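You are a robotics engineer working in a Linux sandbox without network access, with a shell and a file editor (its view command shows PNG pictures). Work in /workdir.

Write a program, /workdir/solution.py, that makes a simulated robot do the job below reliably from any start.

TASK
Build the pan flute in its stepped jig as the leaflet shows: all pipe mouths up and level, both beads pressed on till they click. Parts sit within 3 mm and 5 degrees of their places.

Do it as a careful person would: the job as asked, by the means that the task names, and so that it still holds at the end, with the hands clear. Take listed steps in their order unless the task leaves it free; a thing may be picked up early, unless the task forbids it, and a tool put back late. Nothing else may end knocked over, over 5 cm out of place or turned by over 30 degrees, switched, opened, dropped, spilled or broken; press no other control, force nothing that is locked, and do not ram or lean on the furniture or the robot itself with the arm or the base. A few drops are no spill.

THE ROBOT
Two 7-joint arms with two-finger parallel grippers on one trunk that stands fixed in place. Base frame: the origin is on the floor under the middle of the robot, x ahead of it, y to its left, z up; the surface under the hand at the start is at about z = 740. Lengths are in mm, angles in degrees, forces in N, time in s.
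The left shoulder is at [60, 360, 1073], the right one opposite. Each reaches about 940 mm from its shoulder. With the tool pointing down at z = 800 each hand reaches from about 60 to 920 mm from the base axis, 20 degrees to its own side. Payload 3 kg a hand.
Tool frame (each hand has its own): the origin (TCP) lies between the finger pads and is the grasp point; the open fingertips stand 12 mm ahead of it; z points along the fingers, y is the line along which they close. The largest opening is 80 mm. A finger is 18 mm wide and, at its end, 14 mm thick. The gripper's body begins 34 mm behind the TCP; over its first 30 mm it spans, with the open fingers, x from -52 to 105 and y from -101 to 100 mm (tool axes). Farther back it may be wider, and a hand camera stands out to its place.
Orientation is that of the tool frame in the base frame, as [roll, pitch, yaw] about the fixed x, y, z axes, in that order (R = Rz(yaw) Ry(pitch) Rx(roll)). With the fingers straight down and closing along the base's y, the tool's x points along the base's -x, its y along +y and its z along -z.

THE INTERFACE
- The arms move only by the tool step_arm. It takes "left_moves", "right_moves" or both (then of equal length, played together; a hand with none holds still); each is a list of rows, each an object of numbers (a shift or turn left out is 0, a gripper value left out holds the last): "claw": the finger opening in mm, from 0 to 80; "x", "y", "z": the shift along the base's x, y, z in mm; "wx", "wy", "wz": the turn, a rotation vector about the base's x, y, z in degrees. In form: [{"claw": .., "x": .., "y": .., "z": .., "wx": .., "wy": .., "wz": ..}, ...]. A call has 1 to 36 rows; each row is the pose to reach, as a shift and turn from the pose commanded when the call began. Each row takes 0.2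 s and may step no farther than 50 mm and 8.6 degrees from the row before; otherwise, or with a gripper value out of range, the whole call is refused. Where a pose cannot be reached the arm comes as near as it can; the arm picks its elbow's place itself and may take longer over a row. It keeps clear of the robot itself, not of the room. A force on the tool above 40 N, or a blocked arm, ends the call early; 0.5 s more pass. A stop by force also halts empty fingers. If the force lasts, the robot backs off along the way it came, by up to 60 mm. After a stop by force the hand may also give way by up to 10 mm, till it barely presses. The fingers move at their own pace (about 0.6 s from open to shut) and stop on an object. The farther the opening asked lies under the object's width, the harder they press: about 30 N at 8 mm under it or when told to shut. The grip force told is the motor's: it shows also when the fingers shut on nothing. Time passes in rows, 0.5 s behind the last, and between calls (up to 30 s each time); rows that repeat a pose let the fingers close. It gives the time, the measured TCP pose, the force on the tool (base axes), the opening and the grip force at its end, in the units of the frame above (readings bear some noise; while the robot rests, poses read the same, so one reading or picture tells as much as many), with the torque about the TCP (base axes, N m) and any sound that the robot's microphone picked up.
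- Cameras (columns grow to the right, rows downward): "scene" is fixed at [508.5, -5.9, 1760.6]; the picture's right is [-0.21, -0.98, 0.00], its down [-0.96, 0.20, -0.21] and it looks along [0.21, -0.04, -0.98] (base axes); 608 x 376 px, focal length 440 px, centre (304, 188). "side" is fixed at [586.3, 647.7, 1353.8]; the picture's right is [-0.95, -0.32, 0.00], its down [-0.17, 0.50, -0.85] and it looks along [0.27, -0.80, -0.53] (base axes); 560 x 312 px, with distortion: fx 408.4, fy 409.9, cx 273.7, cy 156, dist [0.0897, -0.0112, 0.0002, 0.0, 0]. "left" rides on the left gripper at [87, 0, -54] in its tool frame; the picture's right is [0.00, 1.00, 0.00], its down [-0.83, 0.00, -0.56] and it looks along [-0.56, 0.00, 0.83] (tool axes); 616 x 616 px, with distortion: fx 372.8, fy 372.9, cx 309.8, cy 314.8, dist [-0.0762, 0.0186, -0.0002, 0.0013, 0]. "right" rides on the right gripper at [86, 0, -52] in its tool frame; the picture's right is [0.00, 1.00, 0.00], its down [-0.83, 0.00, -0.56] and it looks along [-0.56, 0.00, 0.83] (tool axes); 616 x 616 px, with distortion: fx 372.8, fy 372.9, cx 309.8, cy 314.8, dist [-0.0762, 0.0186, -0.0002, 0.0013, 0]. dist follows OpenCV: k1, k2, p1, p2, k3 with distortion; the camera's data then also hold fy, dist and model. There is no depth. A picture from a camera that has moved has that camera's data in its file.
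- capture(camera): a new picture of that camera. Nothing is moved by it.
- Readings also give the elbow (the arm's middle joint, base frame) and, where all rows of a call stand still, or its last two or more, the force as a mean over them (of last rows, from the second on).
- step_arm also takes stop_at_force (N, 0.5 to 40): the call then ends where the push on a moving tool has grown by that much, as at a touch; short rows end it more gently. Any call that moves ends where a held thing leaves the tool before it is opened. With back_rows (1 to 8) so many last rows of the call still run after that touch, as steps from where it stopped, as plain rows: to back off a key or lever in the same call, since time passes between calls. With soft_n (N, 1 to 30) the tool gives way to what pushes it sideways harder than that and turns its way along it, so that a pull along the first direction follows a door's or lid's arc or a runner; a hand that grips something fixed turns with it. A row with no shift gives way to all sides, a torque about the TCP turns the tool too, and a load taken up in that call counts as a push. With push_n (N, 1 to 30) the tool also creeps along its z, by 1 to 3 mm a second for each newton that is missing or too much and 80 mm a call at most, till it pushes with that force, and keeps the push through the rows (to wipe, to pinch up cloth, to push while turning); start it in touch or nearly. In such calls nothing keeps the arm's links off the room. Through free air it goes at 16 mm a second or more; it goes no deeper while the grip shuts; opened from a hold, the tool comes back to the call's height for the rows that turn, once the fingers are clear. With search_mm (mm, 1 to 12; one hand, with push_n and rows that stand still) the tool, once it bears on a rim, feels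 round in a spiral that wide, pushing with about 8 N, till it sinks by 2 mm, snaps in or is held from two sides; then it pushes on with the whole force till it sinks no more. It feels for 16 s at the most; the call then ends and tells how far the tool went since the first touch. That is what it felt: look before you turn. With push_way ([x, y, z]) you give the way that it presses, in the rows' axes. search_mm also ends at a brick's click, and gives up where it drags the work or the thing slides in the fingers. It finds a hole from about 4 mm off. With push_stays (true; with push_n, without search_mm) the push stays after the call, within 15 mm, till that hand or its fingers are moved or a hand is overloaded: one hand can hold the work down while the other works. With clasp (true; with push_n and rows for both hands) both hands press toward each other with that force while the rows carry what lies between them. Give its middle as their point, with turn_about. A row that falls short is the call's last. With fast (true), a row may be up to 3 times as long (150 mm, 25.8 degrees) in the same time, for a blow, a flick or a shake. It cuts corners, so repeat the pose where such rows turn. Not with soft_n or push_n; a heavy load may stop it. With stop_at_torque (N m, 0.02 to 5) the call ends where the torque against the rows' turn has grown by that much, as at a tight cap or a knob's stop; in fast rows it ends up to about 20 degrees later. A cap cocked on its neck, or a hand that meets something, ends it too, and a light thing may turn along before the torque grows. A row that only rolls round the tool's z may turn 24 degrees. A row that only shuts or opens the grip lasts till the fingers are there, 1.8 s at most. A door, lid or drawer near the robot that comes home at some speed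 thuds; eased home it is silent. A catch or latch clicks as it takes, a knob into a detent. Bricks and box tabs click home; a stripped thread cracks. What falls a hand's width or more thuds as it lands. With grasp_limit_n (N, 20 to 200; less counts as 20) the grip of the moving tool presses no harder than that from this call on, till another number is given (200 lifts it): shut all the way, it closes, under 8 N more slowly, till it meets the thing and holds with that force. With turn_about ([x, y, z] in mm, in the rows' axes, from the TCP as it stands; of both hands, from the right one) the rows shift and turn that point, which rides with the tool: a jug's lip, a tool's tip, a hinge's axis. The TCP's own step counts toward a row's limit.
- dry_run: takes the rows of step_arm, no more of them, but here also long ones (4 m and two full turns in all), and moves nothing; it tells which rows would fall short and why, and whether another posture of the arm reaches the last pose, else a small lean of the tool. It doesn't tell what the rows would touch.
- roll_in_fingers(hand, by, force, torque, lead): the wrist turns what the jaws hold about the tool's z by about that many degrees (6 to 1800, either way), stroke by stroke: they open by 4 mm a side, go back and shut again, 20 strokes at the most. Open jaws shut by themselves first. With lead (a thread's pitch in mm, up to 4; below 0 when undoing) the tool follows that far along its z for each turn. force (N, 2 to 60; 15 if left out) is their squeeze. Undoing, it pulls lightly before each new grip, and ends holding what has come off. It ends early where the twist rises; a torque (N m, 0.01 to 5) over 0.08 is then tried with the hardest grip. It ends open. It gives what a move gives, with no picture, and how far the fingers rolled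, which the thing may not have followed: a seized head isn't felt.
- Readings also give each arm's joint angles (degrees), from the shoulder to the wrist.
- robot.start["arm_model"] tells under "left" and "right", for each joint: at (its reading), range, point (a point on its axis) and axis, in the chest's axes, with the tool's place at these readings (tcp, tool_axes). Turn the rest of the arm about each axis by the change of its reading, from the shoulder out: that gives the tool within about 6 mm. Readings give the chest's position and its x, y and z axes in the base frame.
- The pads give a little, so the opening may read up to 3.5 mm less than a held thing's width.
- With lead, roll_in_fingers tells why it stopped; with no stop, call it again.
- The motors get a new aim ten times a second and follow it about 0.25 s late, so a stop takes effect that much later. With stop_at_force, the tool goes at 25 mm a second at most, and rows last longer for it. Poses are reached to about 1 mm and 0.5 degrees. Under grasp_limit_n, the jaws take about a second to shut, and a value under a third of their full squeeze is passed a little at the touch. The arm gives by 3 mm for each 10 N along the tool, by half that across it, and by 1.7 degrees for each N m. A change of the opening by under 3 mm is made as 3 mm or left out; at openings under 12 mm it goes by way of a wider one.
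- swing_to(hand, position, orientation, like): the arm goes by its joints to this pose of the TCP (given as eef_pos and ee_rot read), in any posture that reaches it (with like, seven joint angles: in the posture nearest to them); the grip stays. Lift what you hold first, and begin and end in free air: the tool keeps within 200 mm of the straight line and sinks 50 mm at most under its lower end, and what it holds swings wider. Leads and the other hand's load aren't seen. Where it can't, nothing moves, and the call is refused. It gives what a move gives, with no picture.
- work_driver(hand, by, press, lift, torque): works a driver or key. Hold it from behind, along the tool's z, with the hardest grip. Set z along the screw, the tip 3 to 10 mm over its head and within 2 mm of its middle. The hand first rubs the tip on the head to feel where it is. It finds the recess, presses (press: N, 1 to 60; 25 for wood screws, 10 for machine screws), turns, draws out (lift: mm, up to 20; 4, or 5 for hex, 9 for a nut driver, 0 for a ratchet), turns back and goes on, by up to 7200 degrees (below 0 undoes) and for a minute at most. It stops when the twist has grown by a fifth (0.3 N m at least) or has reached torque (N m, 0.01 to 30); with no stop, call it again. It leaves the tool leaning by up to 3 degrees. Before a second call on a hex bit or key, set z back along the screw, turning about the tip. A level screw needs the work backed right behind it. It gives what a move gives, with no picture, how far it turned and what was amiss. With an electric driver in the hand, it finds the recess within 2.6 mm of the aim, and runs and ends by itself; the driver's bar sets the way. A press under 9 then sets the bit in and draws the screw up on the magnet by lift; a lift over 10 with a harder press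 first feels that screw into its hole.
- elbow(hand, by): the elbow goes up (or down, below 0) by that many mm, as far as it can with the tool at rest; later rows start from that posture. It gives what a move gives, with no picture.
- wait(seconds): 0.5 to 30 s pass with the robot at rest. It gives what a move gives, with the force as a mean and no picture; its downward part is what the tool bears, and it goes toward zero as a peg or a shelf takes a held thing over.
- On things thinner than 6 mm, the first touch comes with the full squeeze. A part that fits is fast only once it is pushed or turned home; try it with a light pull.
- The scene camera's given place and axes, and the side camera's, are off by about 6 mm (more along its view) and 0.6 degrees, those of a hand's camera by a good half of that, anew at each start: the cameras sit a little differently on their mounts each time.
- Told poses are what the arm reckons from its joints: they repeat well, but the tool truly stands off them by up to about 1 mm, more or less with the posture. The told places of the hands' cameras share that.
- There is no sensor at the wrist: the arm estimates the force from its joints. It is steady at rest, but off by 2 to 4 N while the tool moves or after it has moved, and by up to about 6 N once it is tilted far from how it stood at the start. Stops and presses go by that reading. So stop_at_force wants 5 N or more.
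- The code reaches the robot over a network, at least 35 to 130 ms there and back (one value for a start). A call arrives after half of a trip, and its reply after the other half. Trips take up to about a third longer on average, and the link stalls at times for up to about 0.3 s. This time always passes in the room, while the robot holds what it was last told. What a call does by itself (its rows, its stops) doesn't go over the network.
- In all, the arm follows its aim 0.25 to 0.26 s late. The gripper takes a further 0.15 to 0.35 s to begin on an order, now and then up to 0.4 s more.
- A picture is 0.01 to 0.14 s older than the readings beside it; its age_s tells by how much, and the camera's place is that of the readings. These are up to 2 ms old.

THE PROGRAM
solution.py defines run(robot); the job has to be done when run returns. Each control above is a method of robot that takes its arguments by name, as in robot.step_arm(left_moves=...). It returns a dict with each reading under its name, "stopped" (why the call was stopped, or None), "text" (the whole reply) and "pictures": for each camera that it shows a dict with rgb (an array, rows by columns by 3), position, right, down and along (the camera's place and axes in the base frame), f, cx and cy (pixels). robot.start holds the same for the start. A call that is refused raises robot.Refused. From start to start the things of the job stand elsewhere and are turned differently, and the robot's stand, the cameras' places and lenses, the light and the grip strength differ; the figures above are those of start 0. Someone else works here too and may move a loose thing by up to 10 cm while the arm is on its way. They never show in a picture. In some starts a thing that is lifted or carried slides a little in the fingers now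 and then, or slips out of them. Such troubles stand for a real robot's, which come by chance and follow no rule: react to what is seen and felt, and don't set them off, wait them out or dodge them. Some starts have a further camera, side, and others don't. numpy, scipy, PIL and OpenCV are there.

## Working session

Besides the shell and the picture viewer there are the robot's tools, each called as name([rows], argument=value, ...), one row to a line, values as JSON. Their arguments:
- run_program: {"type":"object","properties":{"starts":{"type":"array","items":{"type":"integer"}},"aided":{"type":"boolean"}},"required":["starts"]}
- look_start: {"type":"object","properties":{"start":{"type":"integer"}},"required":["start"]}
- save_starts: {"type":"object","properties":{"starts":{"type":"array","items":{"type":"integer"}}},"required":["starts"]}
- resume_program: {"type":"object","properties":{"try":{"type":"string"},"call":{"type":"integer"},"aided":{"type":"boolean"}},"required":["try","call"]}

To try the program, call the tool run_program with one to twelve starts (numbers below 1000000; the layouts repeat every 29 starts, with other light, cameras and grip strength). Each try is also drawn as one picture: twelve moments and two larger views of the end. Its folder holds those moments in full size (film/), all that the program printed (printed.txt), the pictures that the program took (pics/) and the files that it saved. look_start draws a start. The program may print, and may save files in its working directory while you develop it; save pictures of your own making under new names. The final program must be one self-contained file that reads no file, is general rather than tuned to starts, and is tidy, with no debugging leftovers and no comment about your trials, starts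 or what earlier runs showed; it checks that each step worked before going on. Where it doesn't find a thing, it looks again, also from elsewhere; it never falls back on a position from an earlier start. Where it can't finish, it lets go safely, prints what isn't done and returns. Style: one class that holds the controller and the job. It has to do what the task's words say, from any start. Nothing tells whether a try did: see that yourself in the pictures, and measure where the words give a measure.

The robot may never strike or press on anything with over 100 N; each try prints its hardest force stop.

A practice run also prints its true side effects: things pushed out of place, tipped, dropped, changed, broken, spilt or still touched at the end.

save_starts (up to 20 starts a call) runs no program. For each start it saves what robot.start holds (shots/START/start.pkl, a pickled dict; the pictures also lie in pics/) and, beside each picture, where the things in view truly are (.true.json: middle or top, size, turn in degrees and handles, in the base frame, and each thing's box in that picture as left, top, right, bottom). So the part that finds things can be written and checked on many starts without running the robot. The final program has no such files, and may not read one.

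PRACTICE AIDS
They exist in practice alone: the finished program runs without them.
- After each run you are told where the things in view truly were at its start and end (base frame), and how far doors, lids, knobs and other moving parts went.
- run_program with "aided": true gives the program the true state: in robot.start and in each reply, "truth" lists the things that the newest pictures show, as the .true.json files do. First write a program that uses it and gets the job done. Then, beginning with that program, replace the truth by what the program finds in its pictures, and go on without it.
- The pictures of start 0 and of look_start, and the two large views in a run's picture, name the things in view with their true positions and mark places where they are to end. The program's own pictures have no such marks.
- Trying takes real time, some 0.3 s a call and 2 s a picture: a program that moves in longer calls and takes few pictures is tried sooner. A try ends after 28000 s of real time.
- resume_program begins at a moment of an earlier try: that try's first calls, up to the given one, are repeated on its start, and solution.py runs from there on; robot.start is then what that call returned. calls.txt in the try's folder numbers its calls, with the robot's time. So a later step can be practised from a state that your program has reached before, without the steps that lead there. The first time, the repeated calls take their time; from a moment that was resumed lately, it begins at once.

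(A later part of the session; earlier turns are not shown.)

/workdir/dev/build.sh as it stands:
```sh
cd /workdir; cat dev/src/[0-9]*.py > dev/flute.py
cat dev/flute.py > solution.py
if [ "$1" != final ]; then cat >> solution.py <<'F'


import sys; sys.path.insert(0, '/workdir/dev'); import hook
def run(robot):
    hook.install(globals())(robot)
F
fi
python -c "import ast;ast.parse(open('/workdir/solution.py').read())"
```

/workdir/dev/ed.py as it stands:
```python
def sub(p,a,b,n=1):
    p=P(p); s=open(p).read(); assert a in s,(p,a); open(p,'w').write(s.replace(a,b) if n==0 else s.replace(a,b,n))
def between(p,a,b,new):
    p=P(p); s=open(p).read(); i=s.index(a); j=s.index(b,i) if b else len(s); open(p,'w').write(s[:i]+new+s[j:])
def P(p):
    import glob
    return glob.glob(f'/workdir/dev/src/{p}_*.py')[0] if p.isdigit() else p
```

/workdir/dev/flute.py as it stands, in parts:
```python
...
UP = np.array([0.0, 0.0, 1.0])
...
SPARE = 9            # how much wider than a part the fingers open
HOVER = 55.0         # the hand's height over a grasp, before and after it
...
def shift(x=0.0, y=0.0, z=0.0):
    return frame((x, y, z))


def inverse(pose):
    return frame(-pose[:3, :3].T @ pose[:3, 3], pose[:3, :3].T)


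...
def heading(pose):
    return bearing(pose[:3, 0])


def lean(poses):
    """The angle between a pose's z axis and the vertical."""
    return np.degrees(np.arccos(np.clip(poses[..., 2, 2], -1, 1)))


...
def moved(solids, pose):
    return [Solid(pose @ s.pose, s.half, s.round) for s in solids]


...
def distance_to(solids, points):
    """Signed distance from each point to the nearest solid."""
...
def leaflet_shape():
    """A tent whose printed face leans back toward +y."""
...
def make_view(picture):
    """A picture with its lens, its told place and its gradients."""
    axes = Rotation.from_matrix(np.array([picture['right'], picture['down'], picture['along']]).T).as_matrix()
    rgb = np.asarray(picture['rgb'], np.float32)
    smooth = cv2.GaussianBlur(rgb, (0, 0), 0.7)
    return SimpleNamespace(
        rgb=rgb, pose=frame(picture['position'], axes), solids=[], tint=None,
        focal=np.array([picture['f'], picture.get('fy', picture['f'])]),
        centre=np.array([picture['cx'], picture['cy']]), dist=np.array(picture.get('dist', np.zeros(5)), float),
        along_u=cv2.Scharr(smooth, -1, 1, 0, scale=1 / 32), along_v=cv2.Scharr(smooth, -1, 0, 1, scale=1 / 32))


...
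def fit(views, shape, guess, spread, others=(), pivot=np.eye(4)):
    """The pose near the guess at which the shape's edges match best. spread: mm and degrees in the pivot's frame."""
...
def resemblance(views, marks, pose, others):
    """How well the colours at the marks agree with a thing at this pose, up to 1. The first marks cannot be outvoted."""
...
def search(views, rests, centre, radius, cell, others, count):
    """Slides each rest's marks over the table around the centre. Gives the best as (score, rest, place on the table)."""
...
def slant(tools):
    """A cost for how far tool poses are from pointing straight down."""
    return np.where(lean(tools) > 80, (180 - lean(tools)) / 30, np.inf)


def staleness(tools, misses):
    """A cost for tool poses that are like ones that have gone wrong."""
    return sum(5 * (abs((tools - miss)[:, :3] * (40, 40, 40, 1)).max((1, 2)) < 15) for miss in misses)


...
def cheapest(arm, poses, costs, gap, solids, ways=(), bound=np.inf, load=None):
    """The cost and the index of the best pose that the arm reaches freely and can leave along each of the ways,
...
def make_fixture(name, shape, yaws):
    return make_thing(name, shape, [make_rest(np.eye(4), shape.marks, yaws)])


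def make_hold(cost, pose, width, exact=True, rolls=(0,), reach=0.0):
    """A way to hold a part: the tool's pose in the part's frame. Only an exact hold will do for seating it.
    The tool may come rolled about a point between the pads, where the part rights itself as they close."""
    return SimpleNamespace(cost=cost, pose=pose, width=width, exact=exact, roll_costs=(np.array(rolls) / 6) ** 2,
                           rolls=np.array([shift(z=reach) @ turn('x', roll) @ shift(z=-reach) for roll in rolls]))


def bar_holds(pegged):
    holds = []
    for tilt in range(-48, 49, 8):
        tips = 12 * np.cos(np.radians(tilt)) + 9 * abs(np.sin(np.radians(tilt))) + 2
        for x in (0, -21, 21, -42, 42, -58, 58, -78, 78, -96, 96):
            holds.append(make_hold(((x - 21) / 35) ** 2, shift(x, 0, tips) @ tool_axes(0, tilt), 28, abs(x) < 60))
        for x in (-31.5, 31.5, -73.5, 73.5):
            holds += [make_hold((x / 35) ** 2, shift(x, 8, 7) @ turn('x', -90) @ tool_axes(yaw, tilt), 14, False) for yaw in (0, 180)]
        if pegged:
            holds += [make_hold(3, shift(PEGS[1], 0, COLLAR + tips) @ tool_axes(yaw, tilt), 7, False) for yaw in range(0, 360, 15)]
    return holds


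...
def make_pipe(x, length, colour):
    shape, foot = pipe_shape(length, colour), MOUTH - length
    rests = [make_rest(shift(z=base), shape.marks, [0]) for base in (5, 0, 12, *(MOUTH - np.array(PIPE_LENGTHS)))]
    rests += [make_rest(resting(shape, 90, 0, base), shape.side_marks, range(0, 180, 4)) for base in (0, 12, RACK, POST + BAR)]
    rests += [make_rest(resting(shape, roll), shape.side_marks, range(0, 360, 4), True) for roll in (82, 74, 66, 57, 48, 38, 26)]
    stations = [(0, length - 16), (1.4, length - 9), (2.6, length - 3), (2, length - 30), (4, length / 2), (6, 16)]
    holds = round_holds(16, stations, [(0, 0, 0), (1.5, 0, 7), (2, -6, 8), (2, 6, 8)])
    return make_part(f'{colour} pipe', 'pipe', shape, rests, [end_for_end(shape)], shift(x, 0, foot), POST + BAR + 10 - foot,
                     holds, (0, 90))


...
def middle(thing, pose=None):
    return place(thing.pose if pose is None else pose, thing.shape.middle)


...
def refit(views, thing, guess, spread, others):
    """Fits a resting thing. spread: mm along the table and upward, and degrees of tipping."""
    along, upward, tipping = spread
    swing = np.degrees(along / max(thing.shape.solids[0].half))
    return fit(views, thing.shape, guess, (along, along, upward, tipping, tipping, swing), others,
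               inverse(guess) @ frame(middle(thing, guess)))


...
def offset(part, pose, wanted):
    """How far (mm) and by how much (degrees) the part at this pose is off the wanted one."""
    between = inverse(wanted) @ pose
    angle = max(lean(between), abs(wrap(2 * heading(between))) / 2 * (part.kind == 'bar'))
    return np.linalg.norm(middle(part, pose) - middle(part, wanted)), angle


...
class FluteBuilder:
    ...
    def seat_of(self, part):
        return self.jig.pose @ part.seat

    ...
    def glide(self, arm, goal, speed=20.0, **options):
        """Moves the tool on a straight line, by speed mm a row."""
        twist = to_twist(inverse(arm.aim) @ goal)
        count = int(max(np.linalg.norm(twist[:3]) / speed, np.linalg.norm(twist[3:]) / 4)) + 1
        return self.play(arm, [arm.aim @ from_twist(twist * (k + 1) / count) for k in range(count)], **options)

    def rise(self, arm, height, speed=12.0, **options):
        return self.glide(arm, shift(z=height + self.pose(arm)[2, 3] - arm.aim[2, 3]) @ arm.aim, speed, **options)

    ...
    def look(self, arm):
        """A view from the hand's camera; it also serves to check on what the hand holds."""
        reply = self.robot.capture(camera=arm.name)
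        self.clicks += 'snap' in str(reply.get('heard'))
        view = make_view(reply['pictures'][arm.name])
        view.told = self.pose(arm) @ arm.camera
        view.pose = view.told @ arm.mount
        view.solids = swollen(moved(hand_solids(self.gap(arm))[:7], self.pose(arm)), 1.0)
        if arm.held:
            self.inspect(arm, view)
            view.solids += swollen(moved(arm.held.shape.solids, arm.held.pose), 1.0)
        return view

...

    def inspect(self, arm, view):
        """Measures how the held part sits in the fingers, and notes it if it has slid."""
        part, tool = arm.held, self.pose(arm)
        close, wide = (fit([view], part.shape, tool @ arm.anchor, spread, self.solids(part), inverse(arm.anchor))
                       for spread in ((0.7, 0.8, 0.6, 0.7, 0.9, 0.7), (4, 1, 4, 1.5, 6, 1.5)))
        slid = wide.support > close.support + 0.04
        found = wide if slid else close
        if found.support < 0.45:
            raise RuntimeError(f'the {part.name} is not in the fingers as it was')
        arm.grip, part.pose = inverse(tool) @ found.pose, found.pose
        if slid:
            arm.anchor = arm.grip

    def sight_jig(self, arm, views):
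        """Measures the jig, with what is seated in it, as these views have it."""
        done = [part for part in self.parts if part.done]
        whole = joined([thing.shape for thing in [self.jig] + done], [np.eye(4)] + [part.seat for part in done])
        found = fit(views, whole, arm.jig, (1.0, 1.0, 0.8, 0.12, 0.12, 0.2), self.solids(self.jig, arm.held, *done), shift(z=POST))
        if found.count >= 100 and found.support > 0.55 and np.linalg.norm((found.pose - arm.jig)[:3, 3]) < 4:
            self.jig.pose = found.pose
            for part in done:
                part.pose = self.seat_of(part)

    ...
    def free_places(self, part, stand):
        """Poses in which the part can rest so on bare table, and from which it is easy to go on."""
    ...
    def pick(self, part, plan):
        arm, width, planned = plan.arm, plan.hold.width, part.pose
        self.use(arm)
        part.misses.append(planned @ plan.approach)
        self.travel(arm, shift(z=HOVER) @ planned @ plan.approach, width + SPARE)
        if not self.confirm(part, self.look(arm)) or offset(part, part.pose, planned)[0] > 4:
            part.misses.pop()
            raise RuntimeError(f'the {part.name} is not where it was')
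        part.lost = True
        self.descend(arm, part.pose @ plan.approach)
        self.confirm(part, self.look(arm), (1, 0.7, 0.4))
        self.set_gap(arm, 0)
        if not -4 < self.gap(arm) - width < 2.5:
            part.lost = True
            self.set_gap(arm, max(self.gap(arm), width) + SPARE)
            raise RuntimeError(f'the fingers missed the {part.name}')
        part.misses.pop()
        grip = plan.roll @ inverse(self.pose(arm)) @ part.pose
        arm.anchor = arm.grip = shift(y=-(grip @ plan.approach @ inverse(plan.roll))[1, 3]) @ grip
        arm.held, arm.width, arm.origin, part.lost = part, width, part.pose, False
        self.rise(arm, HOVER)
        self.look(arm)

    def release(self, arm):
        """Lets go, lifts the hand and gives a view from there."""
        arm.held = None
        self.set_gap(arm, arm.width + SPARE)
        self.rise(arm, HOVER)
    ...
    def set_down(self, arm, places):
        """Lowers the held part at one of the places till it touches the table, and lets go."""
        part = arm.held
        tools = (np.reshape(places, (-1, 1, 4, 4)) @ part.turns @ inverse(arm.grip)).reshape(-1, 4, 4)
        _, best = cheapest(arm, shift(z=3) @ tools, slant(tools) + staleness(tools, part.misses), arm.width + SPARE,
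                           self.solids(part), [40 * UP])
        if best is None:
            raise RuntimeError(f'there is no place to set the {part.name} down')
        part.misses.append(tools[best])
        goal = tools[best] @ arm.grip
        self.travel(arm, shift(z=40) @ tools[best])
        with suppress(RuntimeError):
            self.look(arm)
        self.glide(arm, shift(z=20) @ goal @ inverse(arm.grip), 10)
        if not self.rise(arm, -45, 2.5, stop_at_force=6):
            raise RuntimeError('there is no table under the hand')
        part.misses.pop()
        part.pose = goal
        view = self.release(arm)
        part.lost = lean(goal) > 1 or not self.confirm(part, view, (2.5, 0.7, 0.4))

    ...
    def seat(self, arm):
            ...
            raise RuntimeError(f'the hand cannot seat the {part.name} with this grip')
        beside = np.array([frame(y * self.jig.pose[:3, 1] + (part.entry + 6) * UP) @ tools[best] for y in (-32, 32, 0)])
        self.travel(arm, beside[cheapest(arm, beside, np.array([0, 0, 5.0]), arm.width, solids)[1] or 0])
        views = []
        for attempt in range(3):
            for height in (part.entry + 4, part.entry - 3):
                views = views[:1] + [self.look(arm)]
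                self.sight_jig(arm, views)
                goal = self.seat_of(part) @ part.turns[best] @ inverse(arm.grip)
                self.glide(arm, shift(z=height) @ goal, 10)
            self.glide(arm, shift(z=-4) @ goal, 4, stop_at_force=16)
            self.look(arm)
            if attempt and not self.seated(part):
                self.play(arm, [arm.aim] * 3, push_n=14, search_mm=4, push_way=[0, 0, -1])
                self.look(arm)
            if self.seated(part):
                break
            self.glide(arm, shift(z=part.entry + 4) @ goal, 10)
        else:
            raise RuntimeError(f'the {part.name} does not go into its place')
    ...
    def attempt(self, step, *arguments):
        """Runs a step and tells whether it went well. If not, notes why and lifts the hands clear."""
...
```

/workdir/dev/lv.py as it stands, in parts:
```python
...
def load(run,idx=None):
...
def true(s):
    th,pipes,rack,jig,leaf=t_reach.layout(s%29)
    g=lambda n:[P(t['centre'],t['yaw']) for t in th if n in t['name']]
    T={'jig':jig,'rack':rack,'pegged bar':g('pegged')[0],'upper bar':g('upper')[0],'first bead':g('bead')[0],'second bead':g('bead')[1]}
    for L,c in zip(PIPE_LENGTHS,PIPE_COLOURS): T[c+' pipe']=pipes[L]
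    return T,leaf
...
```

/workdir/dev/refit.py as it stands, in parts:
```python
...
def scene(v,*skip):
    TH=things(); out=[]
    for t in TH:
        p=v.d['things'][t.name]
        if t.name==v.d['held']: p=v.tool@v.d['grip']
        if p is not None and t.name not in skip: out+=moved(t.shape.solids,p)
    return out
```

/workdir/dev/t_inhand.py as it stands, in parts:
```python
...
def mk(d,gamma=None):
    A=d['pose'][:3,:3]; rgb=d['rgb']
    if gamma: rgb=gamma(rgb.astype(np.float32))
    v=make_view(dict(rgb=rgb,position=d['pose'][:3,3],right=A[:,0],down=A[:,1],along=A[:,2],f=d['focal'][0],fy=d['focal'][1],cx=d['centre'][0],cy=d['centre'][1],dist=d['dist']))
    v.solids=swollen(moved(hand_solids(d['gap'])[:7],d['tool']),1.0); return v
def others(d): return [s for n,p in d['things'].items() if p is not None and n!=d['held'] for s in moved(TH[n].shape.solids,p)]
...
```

```bash
cd /workdir; python - <<'E'
import sys; sys.path.insert(0,'dev')
from ed import *
sub('30',"""    smooth = cv2.GaussianBlur(rgb, (0, 0), 0.7)
""","""    smooth = cv2.GaussianBlur(rgb - 45 * np.exp(-rgb / 35), (0, 0), 0.7)     # with the shadows brightened
""")
E
sh dev/build.sh; cat > dev/t_slide.py <<'E'
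from t_inhand import *
import time
def track(v,part,tool,anchor,o):
    pose=tool@anchor
    F=[fit([v],part.shape,pose,(0.7,0.8,0.6,0.7,0.9,0.7),o,inverse(anchor))]
    F+=[fit([v],part.shape,shift(z=-d)@pose,(3.5,1,3.5,1.5,5,1.5),o,inverse(anchor)) for d in (0,8,16,24,32)]
    return F
if __name__=='__main__':
  for d in H:
    part=TH[d['held']]; o=others(d); v=mk(d); pose=d['tool']@d['grip']
    F=track(v,part,d['tool'],d['grip'],o); S=np.array([f.support for f in F]); k=S.argmax()
    mv=lambda f:np.linalg.norm(middle(part,f.pose)-middle(part,pose))
    alt=max([f.support for f in F if mv(f)>2.5],default=0)
    if alt>S[0]-.06 or S[0]<.45:
        T=[t for t in d.get('truth') or [] if 'size' in t and np.linalg.norm(np.array(t['centre'])-middle(part,pose))<45 and d['held'][-3:] in t['name']]
        print(d['run'],d['k'],d['held'],'tilt %.0f'%(180-lean(d['tool'])),S.round(2),[f.count for f in F],'best moved %.1f'%mv(F[k]),'true off',[(np.array(t['centre'])-middle(part,pose)).round().tolist() for t in T if part.kind!='pipe' or t['size'][2]==2*part.shape.middle[2]])
E
python dev/t_slide.py | sed 's/\.0,/,/g' | cut -c1-190
```

```text
018_start104 73 first bead tilt 1 [0.69 0.69 0.65 0.35 1.   0.  ] [42, 42, 33, 18, 4, 0] best moved 23.3 true off []
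018_start107 78 first bead tilt 0 [0.72 0.72 0.7  0.28 0.75 0.  ] [40, 40, 32, 19, 4, 0] best moved 23.6 true off []
018_start3 71 teal pipe tilt 16 [0.92 0.93 0.91 0.5  0.28 0.32] [93, 93, 90, 84, 75, 85] best moved 0.4 true off []
018_start8 22 red pipe tilt 24 [0.83 0.81 0.86 0.85 0.36 0.36] [76, 78, 78, 79, 87, 88] best moved 8.2 true off []
020_start12 43 green pipe tilt 24 [0.87 0.88 0.88 0.85 0.12 0.16] [69, 67, 67, 59, 63, 69] best moved 2.0 true off []
020_start12 78 first bead tilt 8 [0.79 0.79 0.78 0.44 1.   0.25] [44, 44, 44, 19, 4, 8] best moved 22.7 true off []
020_start19 72 purple pipe tilt 16 [0.85 0.83 0.9  0.41 0.34 0.41] [69, 69, 49, 29, 23, 33] best moved 9.2 true off []
020_start22 55 blue pipe tilt 0 [0.37 0.37 0.61 0.86 0.86 0.51] [113, 119, 108, 114, 114, 107] best moved 20.6 true off []
020_start22 56 blue pipe tilt 0 [0.34 0.4  0.61 0.89 0.9  0.73] [114, 112, 109, 114, 114, 112] best moved 20.5 true off []
022_start233 40 green pipe tilt 8 [0.46 0.53 0.55 0.91 0.9  0.56] [128, 126, 125, 123, 123, 121] best moved 22.2 true off [[-0, -0, -22.0]]
022_start233 41 green pipe tilt 6 [0.48 0.59 0.6  0.81 0.81 0.64] [126, 126, 119, 122, 122, 138] best moved 19.8 true off [[-0, -0, -19.0]]
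022_start233 42 green pipe tilt 10 [0.2  0.31 0.36 0.52 0.24 0.13] [102, 100, 100, 103, 94, 97] best moved 14.7 true off [[-9, -2, -16.0]]
022_start233 43 green pipe tilt 10 [0.12 0.36 0.48 0.32 0.42 0.19] [127, 130, 118, 129, 137, 148] best moved 9.2 true off [[-6, 4, -18.0]]
022_start233 85 purple pipe tilt 23 [0.79 0.8  0.92 0.92 0.35 0.35] [67, 65, 49, 49, 26, 34] best moved 8.5 true off [[-0, -0, 1.0]]
022_start236 76 purple pipe tilt 0 [0.34 0.73 0.85 0.85 0.48 0.39] [109, 112, 104, 104, 108, 104] best moved 11.1 true off [[-1, 0, -11.0]]
022_start240 96 purple pipe tilt 1 [0.33 0.63 0.44 0.39 0.37 0.3 ] [109, 109, 114, 107, 112, 130] best moved 4.0 true off []
022_start240 97 purple pipe tilt 11 [0.29 0.35 0.2  0.15 0.2  0.19] [121, 116, 119, 117, 101, 92] best moved 2.9 true off []
022_start240 98 purple pipe tilt 11 [0.5  0.57 0.67 0.41 0.49 0.45] [107, 107, 109, 103, 111, 117] best moved 4.3 true off []
023_start261 30 yellow pipe tilt 25 [0.78 0.76 0.76 0.43 0.41 0.34] [126, 125, 125, 142, 114, 110] best moved 0.1 true off [[1, -1, 1.0]]
023_start273 10 pegged bar tilt 24 [0.39 0.42 0.14 0.03 0.06 0.03] [67, 67, 77, 168, 148, 130] best moved 1.4 true off [[0, -1, 20.0]]
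023_start273 11 pegged bar tilt 24 [0.42 0.4  0.15 0.11 0.03 0.02] [68, 68, 87, 115, 212, 155] best moved 0.9 true off [[-0, -1, 20.0]]
023_start273 63 yellow pipe tilt 24 [0.76 0.82 0.82 0.41 0.38 0.34] [99, 101, 101, 103, 99, 96] best moved 3.2 true off [[-1, -3, -1.0]]
023_start273 71 green pipe tilt 23 [0.81 0.82 0.83 0.69 0.39 0.37] [128, 128, 123, 120, 99, 101] best moved 3.6 true off [[-0, -1, 0.0]]
023_start273 114 second bead tilt 8 [0.72 0.71 0.69 0.34 0.69 0.  ] [42, 42, 36, 19, 7, 0] best moved 0.1 true off [[-2, -1, 1.0]]
023_start280 60 teal pipe tilt 16 [0.48 0.66 0.54 0.93 0.94 0.83] [122, 125, 115, 123, 122, 117] best moved 23.9 true off [[-1, 0, -23.0]]
023_start280 61 teal pipe tilt 22 [0.42 0.58 0.63 0.65 0.83 0.83] [122, 114, 112, 109, 124, 124] best moved 28.0 true off [[0, 0, -28.0]]
023_start280 62 teal pipe tilt 22 [0.44 0.41 0.48 0.43 0.45 0.41] [117, 112, 113, 111, 99, 88] best moved 11.5 true off [[10, -1, -24.0]]
```

```bash
cd /workdir; python - <<'E'
import sys; sys.path.insert(0,'dev')
from ed import *
between('70',"    def inspect(","    def sight_jig(",'''    def inspect(self, arm, view):
        """Measures how the held part sits in the fingers, and notes it if it has slid."""
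        part, tool, solids = arm.held, self.pose(arm), self.solids(arm.held)
        close = found = fit([view], part.shape, tool @ arm.anchor, (0.7, 0.8, 0.6, 0.7, 0.9, 0.7), solids, inverse(arm.anchor))
        best = close.support + 0.04
        for drop in (0,) if close.support > 0.65 else (0, 8, 16, 24, 32):
            slid = fit([view], part.shape, shift(z=-drop) @ tool @ arm.anchor, (4, 1, 4, 1.5, 6, 1.5), solids, inverse(arm.anchor))
            if slid.support - 0.002 * drop > best and slid.count > close.count / 2:
                best, found = slid.support - 0.002 * drop, slid
        if found.support < (0.55 if part.kind == 'pipe' else 0.33):
            raise RuntimeError(f'the {part.name} is not in the fingers as it was')
        arm.grip, part.pose = inverse(tool) @ found.pose, found.pose
        if found is not close:
            arm.anchor = arm.grip

''')
sub('70',"""        self.rise(arm, HOVER)
        self.look(arm)

    def release""","""        self.rise(arm, HOVER)
        self.look(arm)
        if offset(part, arm.grip, grip)[0] > 5 and distance_to(moved(part.shape.solids, arm.grip), 5 * UP) > 0:
            self.set_down(arm, arm.origin)
            raise RuntimeError(f'the {part.name} slid to the very fingertips')

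    def release""")
sub('70',"""        _, best = cheapest(arm, shift(z=3) @ tools, slant(tools) + staleness(tools, part.misses), arm.width + SPARE,
                           self.solids(part), [40 * UP])
""","""        costs = slant(tools) + staleness(tools, part.misses) + np.linalg.norm(tools[:, :3, 0] - arm.aim[:3, 0], axis=1)
        _, best = cheapest(arm, shift(z=3) @ tools, costs, arm.width + SPARE, self.solids(part), [40 * UP])
""")
sub('70',"""        self.glide(arm, shift(z=20) @ goal @ inverse(arm.grip), 10)
        if not self.rise(arm, -45, 2.5, stop_at_force=6):""","""        self.glide(arm, shift(z=36) @ goal @ inverse(arm.grip), 10)
        if not self.rise(arm, -60, 2.5, stop_at_force=6):""")
sub('70',"""                goal = self.seat_of(part) @ part.turns[best] @ inverse(arm.grip)
""","""                goal = self.seat_of(part) @ part.turns[best] @ inverse(arm.grip)
                if goal[2, 3] + height > arm.aim[2, 3] + 2:
                    self.rise(arm, goal[2, 3] + height - arm.aim[2, 3])
""")
between('70',"        part = arm.held\n        for places in [self.free","        if arm.held:\n            raise self.trouble","""        for stand in arm.held.stands + [None]:
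            if arm.held:
                places = arm.origin if stand is None else self.free_places(arm.held, stand)
                if len(places):
                    self.attempt(self.set_down, arm, places)
""")
sub('60',"stations = [(0, length - 16), (1.4, length - 9), (2.6, length - 3), (2, length - 30), (4, length / 2), (6, 16)]",
 "stations = [(0, length - 25), (0.4, length - 16), (1.8, length - 9), (3, length - 3), (3, length / 2), (6, 16)]")
sub('60',"make_hold(((x - 21) / 35) ** 2, shift","make_hold(((x - 21) / 35) ** 2 + max(tilt, 0) / 16, shift")
E
sh dev/build.sh; cat > /tmp/a.py <<'E'
import sys; sys.path.insert(0,'/workdir/dev')
from lv import *; from ck import ck
for run in ('023_start273','023_start280','023_start261','023_start286'):
    D,V=load(run,range(5)); b=ck(sorted(glob.glob(f'/workdir/runs/{run}/ck_*'))[0].split('runs/')[1])
    for t in b.parts+[b.rack]: t.lost=True
    print(run,[(l.pose[:2,3].round(),round(heading(l.pose))) for l in b.leaflets]); b.leaflets=b.leaflets[:1]
    leaf=make_fixture('leaflet',leaflet_shape(),range(0,360,4)); o=b.solids()
    for score,rest,g in search(V,leaf.rests,b.jig.pose[:3,3],750,8.,o,4):
        f=refit(V,leaf,g,(8,.4,.1),o); print('  %.2f'%score,g[:2,3].round(),round(heading(g)),'->',f.pose[:2,3].round(),round(heading(f.pose)),f.count,'%.2f %.2f'%(f.support,resemblance(V,rest.marks,f.pose,o)))
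E
python /tmp/a.py; ls runs/023_start273/pics | head -3; python -c "
import json,glob
for t in json.load(open(glob.glob('/workdir/shots/12/pics/*scene.true.json')[0])):
    if 'leaf' in t['name']: print(t)"
```

```text
023_start273 [(array([1112.,   95.]), -103)]
  0.55 [1104.   93.] -104 -> [1112.   95.] -103 418 0.95 0.53
  0.49 [1112.  413.] -100 -> [1121.  414.] -104 252 0.38 0.40
  0.48 [1128.  629.] -92 -> [1136.  623.] -90 164 0.61 0.42
  0.48 [1056.  -43.] -112 -> [1076.  -45.] -107 261 0.41 0.37
023_start280 [(array([1076.,  -18.]), -83)]
  0.53 [1062.  -29.] -80 -> [1075.  -18.] -83 348 0.87 0.47
  0.51 [1022.  155.] -84 -> [1022.  165.] -86 348 0.43 0.34
  0.49 [1070.  459.] -88 -> [1083.  459.] -90 141 0.42 0.45
  0.49 [ 814. -421.] -176 -> [ 828. -420.] -175 295 0.32 0.48
023_start261 [(array([1076., -105.]), -98), (array([1076., -105.]), -98)]
  0.59 [1061. -110.] -100 -> [1076. -105.] -98 351 0.99 0.58
  0.54 [1061.  338.] -100 -> [1081.  328.] -98 220 0.35 0.44
  0.52 [ 909. -446.] 172 -> [ 915. -446.] 172 240 0.41 0.57
  0.52 [1077.  466.] -88 -> [1084.  460.] -90 136 0.60 0.53
023_start286 [(array([ 596., -316.]), 176), (array([ 596., -316.]), 176)]
  0.63 [ 595. -313.] 176 -> [ 596. -316.] 176 361 0.97 0.74
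  0.55 [ 723. -313.] 180 -> [ 707. -323.] 176 307 0.85 0.31
  0.54 [ 939. -345.] 168 -> [ 927. -352.] 172 165 0.35 0.40
  0.54 [1075. -377.] 176 -> [1072. -382.] 179 90 0.73 0.57
000_left.json
000_left.png
000_right.jsonTraceback (most recent call last):
  File "<string>", line 4, in <module>
    if 'leaf' in t['name']: print(t)
                 ~^^^^^^^^
TypeError: string indices must be integers, not 'str'
```

```bash
cd /workdir; ls; ls dev dev/src; wc -l dev/src/*; grep -n "leaflet" dev/src/* | cut -c1-170
```

```text
dev
pics
runs
shots
solution.py
start0
v
dev:
__pycache__
ba.py
build.sh
cases.pkl
ck.py
crop.py
e1.py
ed.py
exp_drop.py
flute.py
found.pkl
geo.py
hand.pkl
he4.npy
hook.py
lg.sh
lie_cols.pkl
lv.py
meas.py
meas2.py
mk_hand.py
mont.py
old
r_bar.py
r_bead.py
r_pipe.py
refit.py
show.py
src
summ.py
summ.txt
surveys
t1.py
t_col.py
t_dense.py
t_drop.py
t_drop1.py
t_dry.py
t_hand.py
t_inhand.py
t_lay.py
t_lie.py
t_opt.py
t_plan.py
t_reach.py
t_search.py
t_slide.py
t_spot.py
t_survey.py
t_top.py
tl.py
x_drift.py
x_hand.py
xlib.py
z.py

dev/src:
00_head.py
10_geometry.py
20_shapes.py
30_edges.py
40_search.py
50_arm.py
60_parts.py
70_job.py
   65 dev/src/00_head.py
  120 dev/src/10_geometry.py
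  162 dev/src/20_shapes.py
  127 dev/src/30_edges.py
   79 dev/src/40_search.py
  220 dev/src/50_arm.py
  159 dev/src/60_parts.py
  699 dev/src/70_job.py
 1631 total
dev/src/00_head.py:1:"""Builds the pan flute in its stepped jig, in the order of the leaflet. Lengths are in mm, angles in degrees."""
dev/src/20_shapes.py:138:def leaflet_shape():
dev/src/60_parts.py:97:    """The parts in the leaflet's order."""
dev/src/70_job.py:14:        self.parts, self.leaflets = make_parts(), []
dev/src/70_job.py:31:            s for thing in [self.jig, self.rack] + self.leaflets + self.parts
dev/src/70_job.py:222:        centre, self.leaflets = self.jig.pose[:3, 3], []
dev/src/70_job.py:224:            leaflet = make_fixture('leaflet', leaflet_shape(), range(0, 360, 4))
dev/src/70_job.py:225:            if self.spot(leaflet, views, centre, 750, 8.0):
dev/src/70_job.py:226:                self.leaflets.append(leaflet)
```

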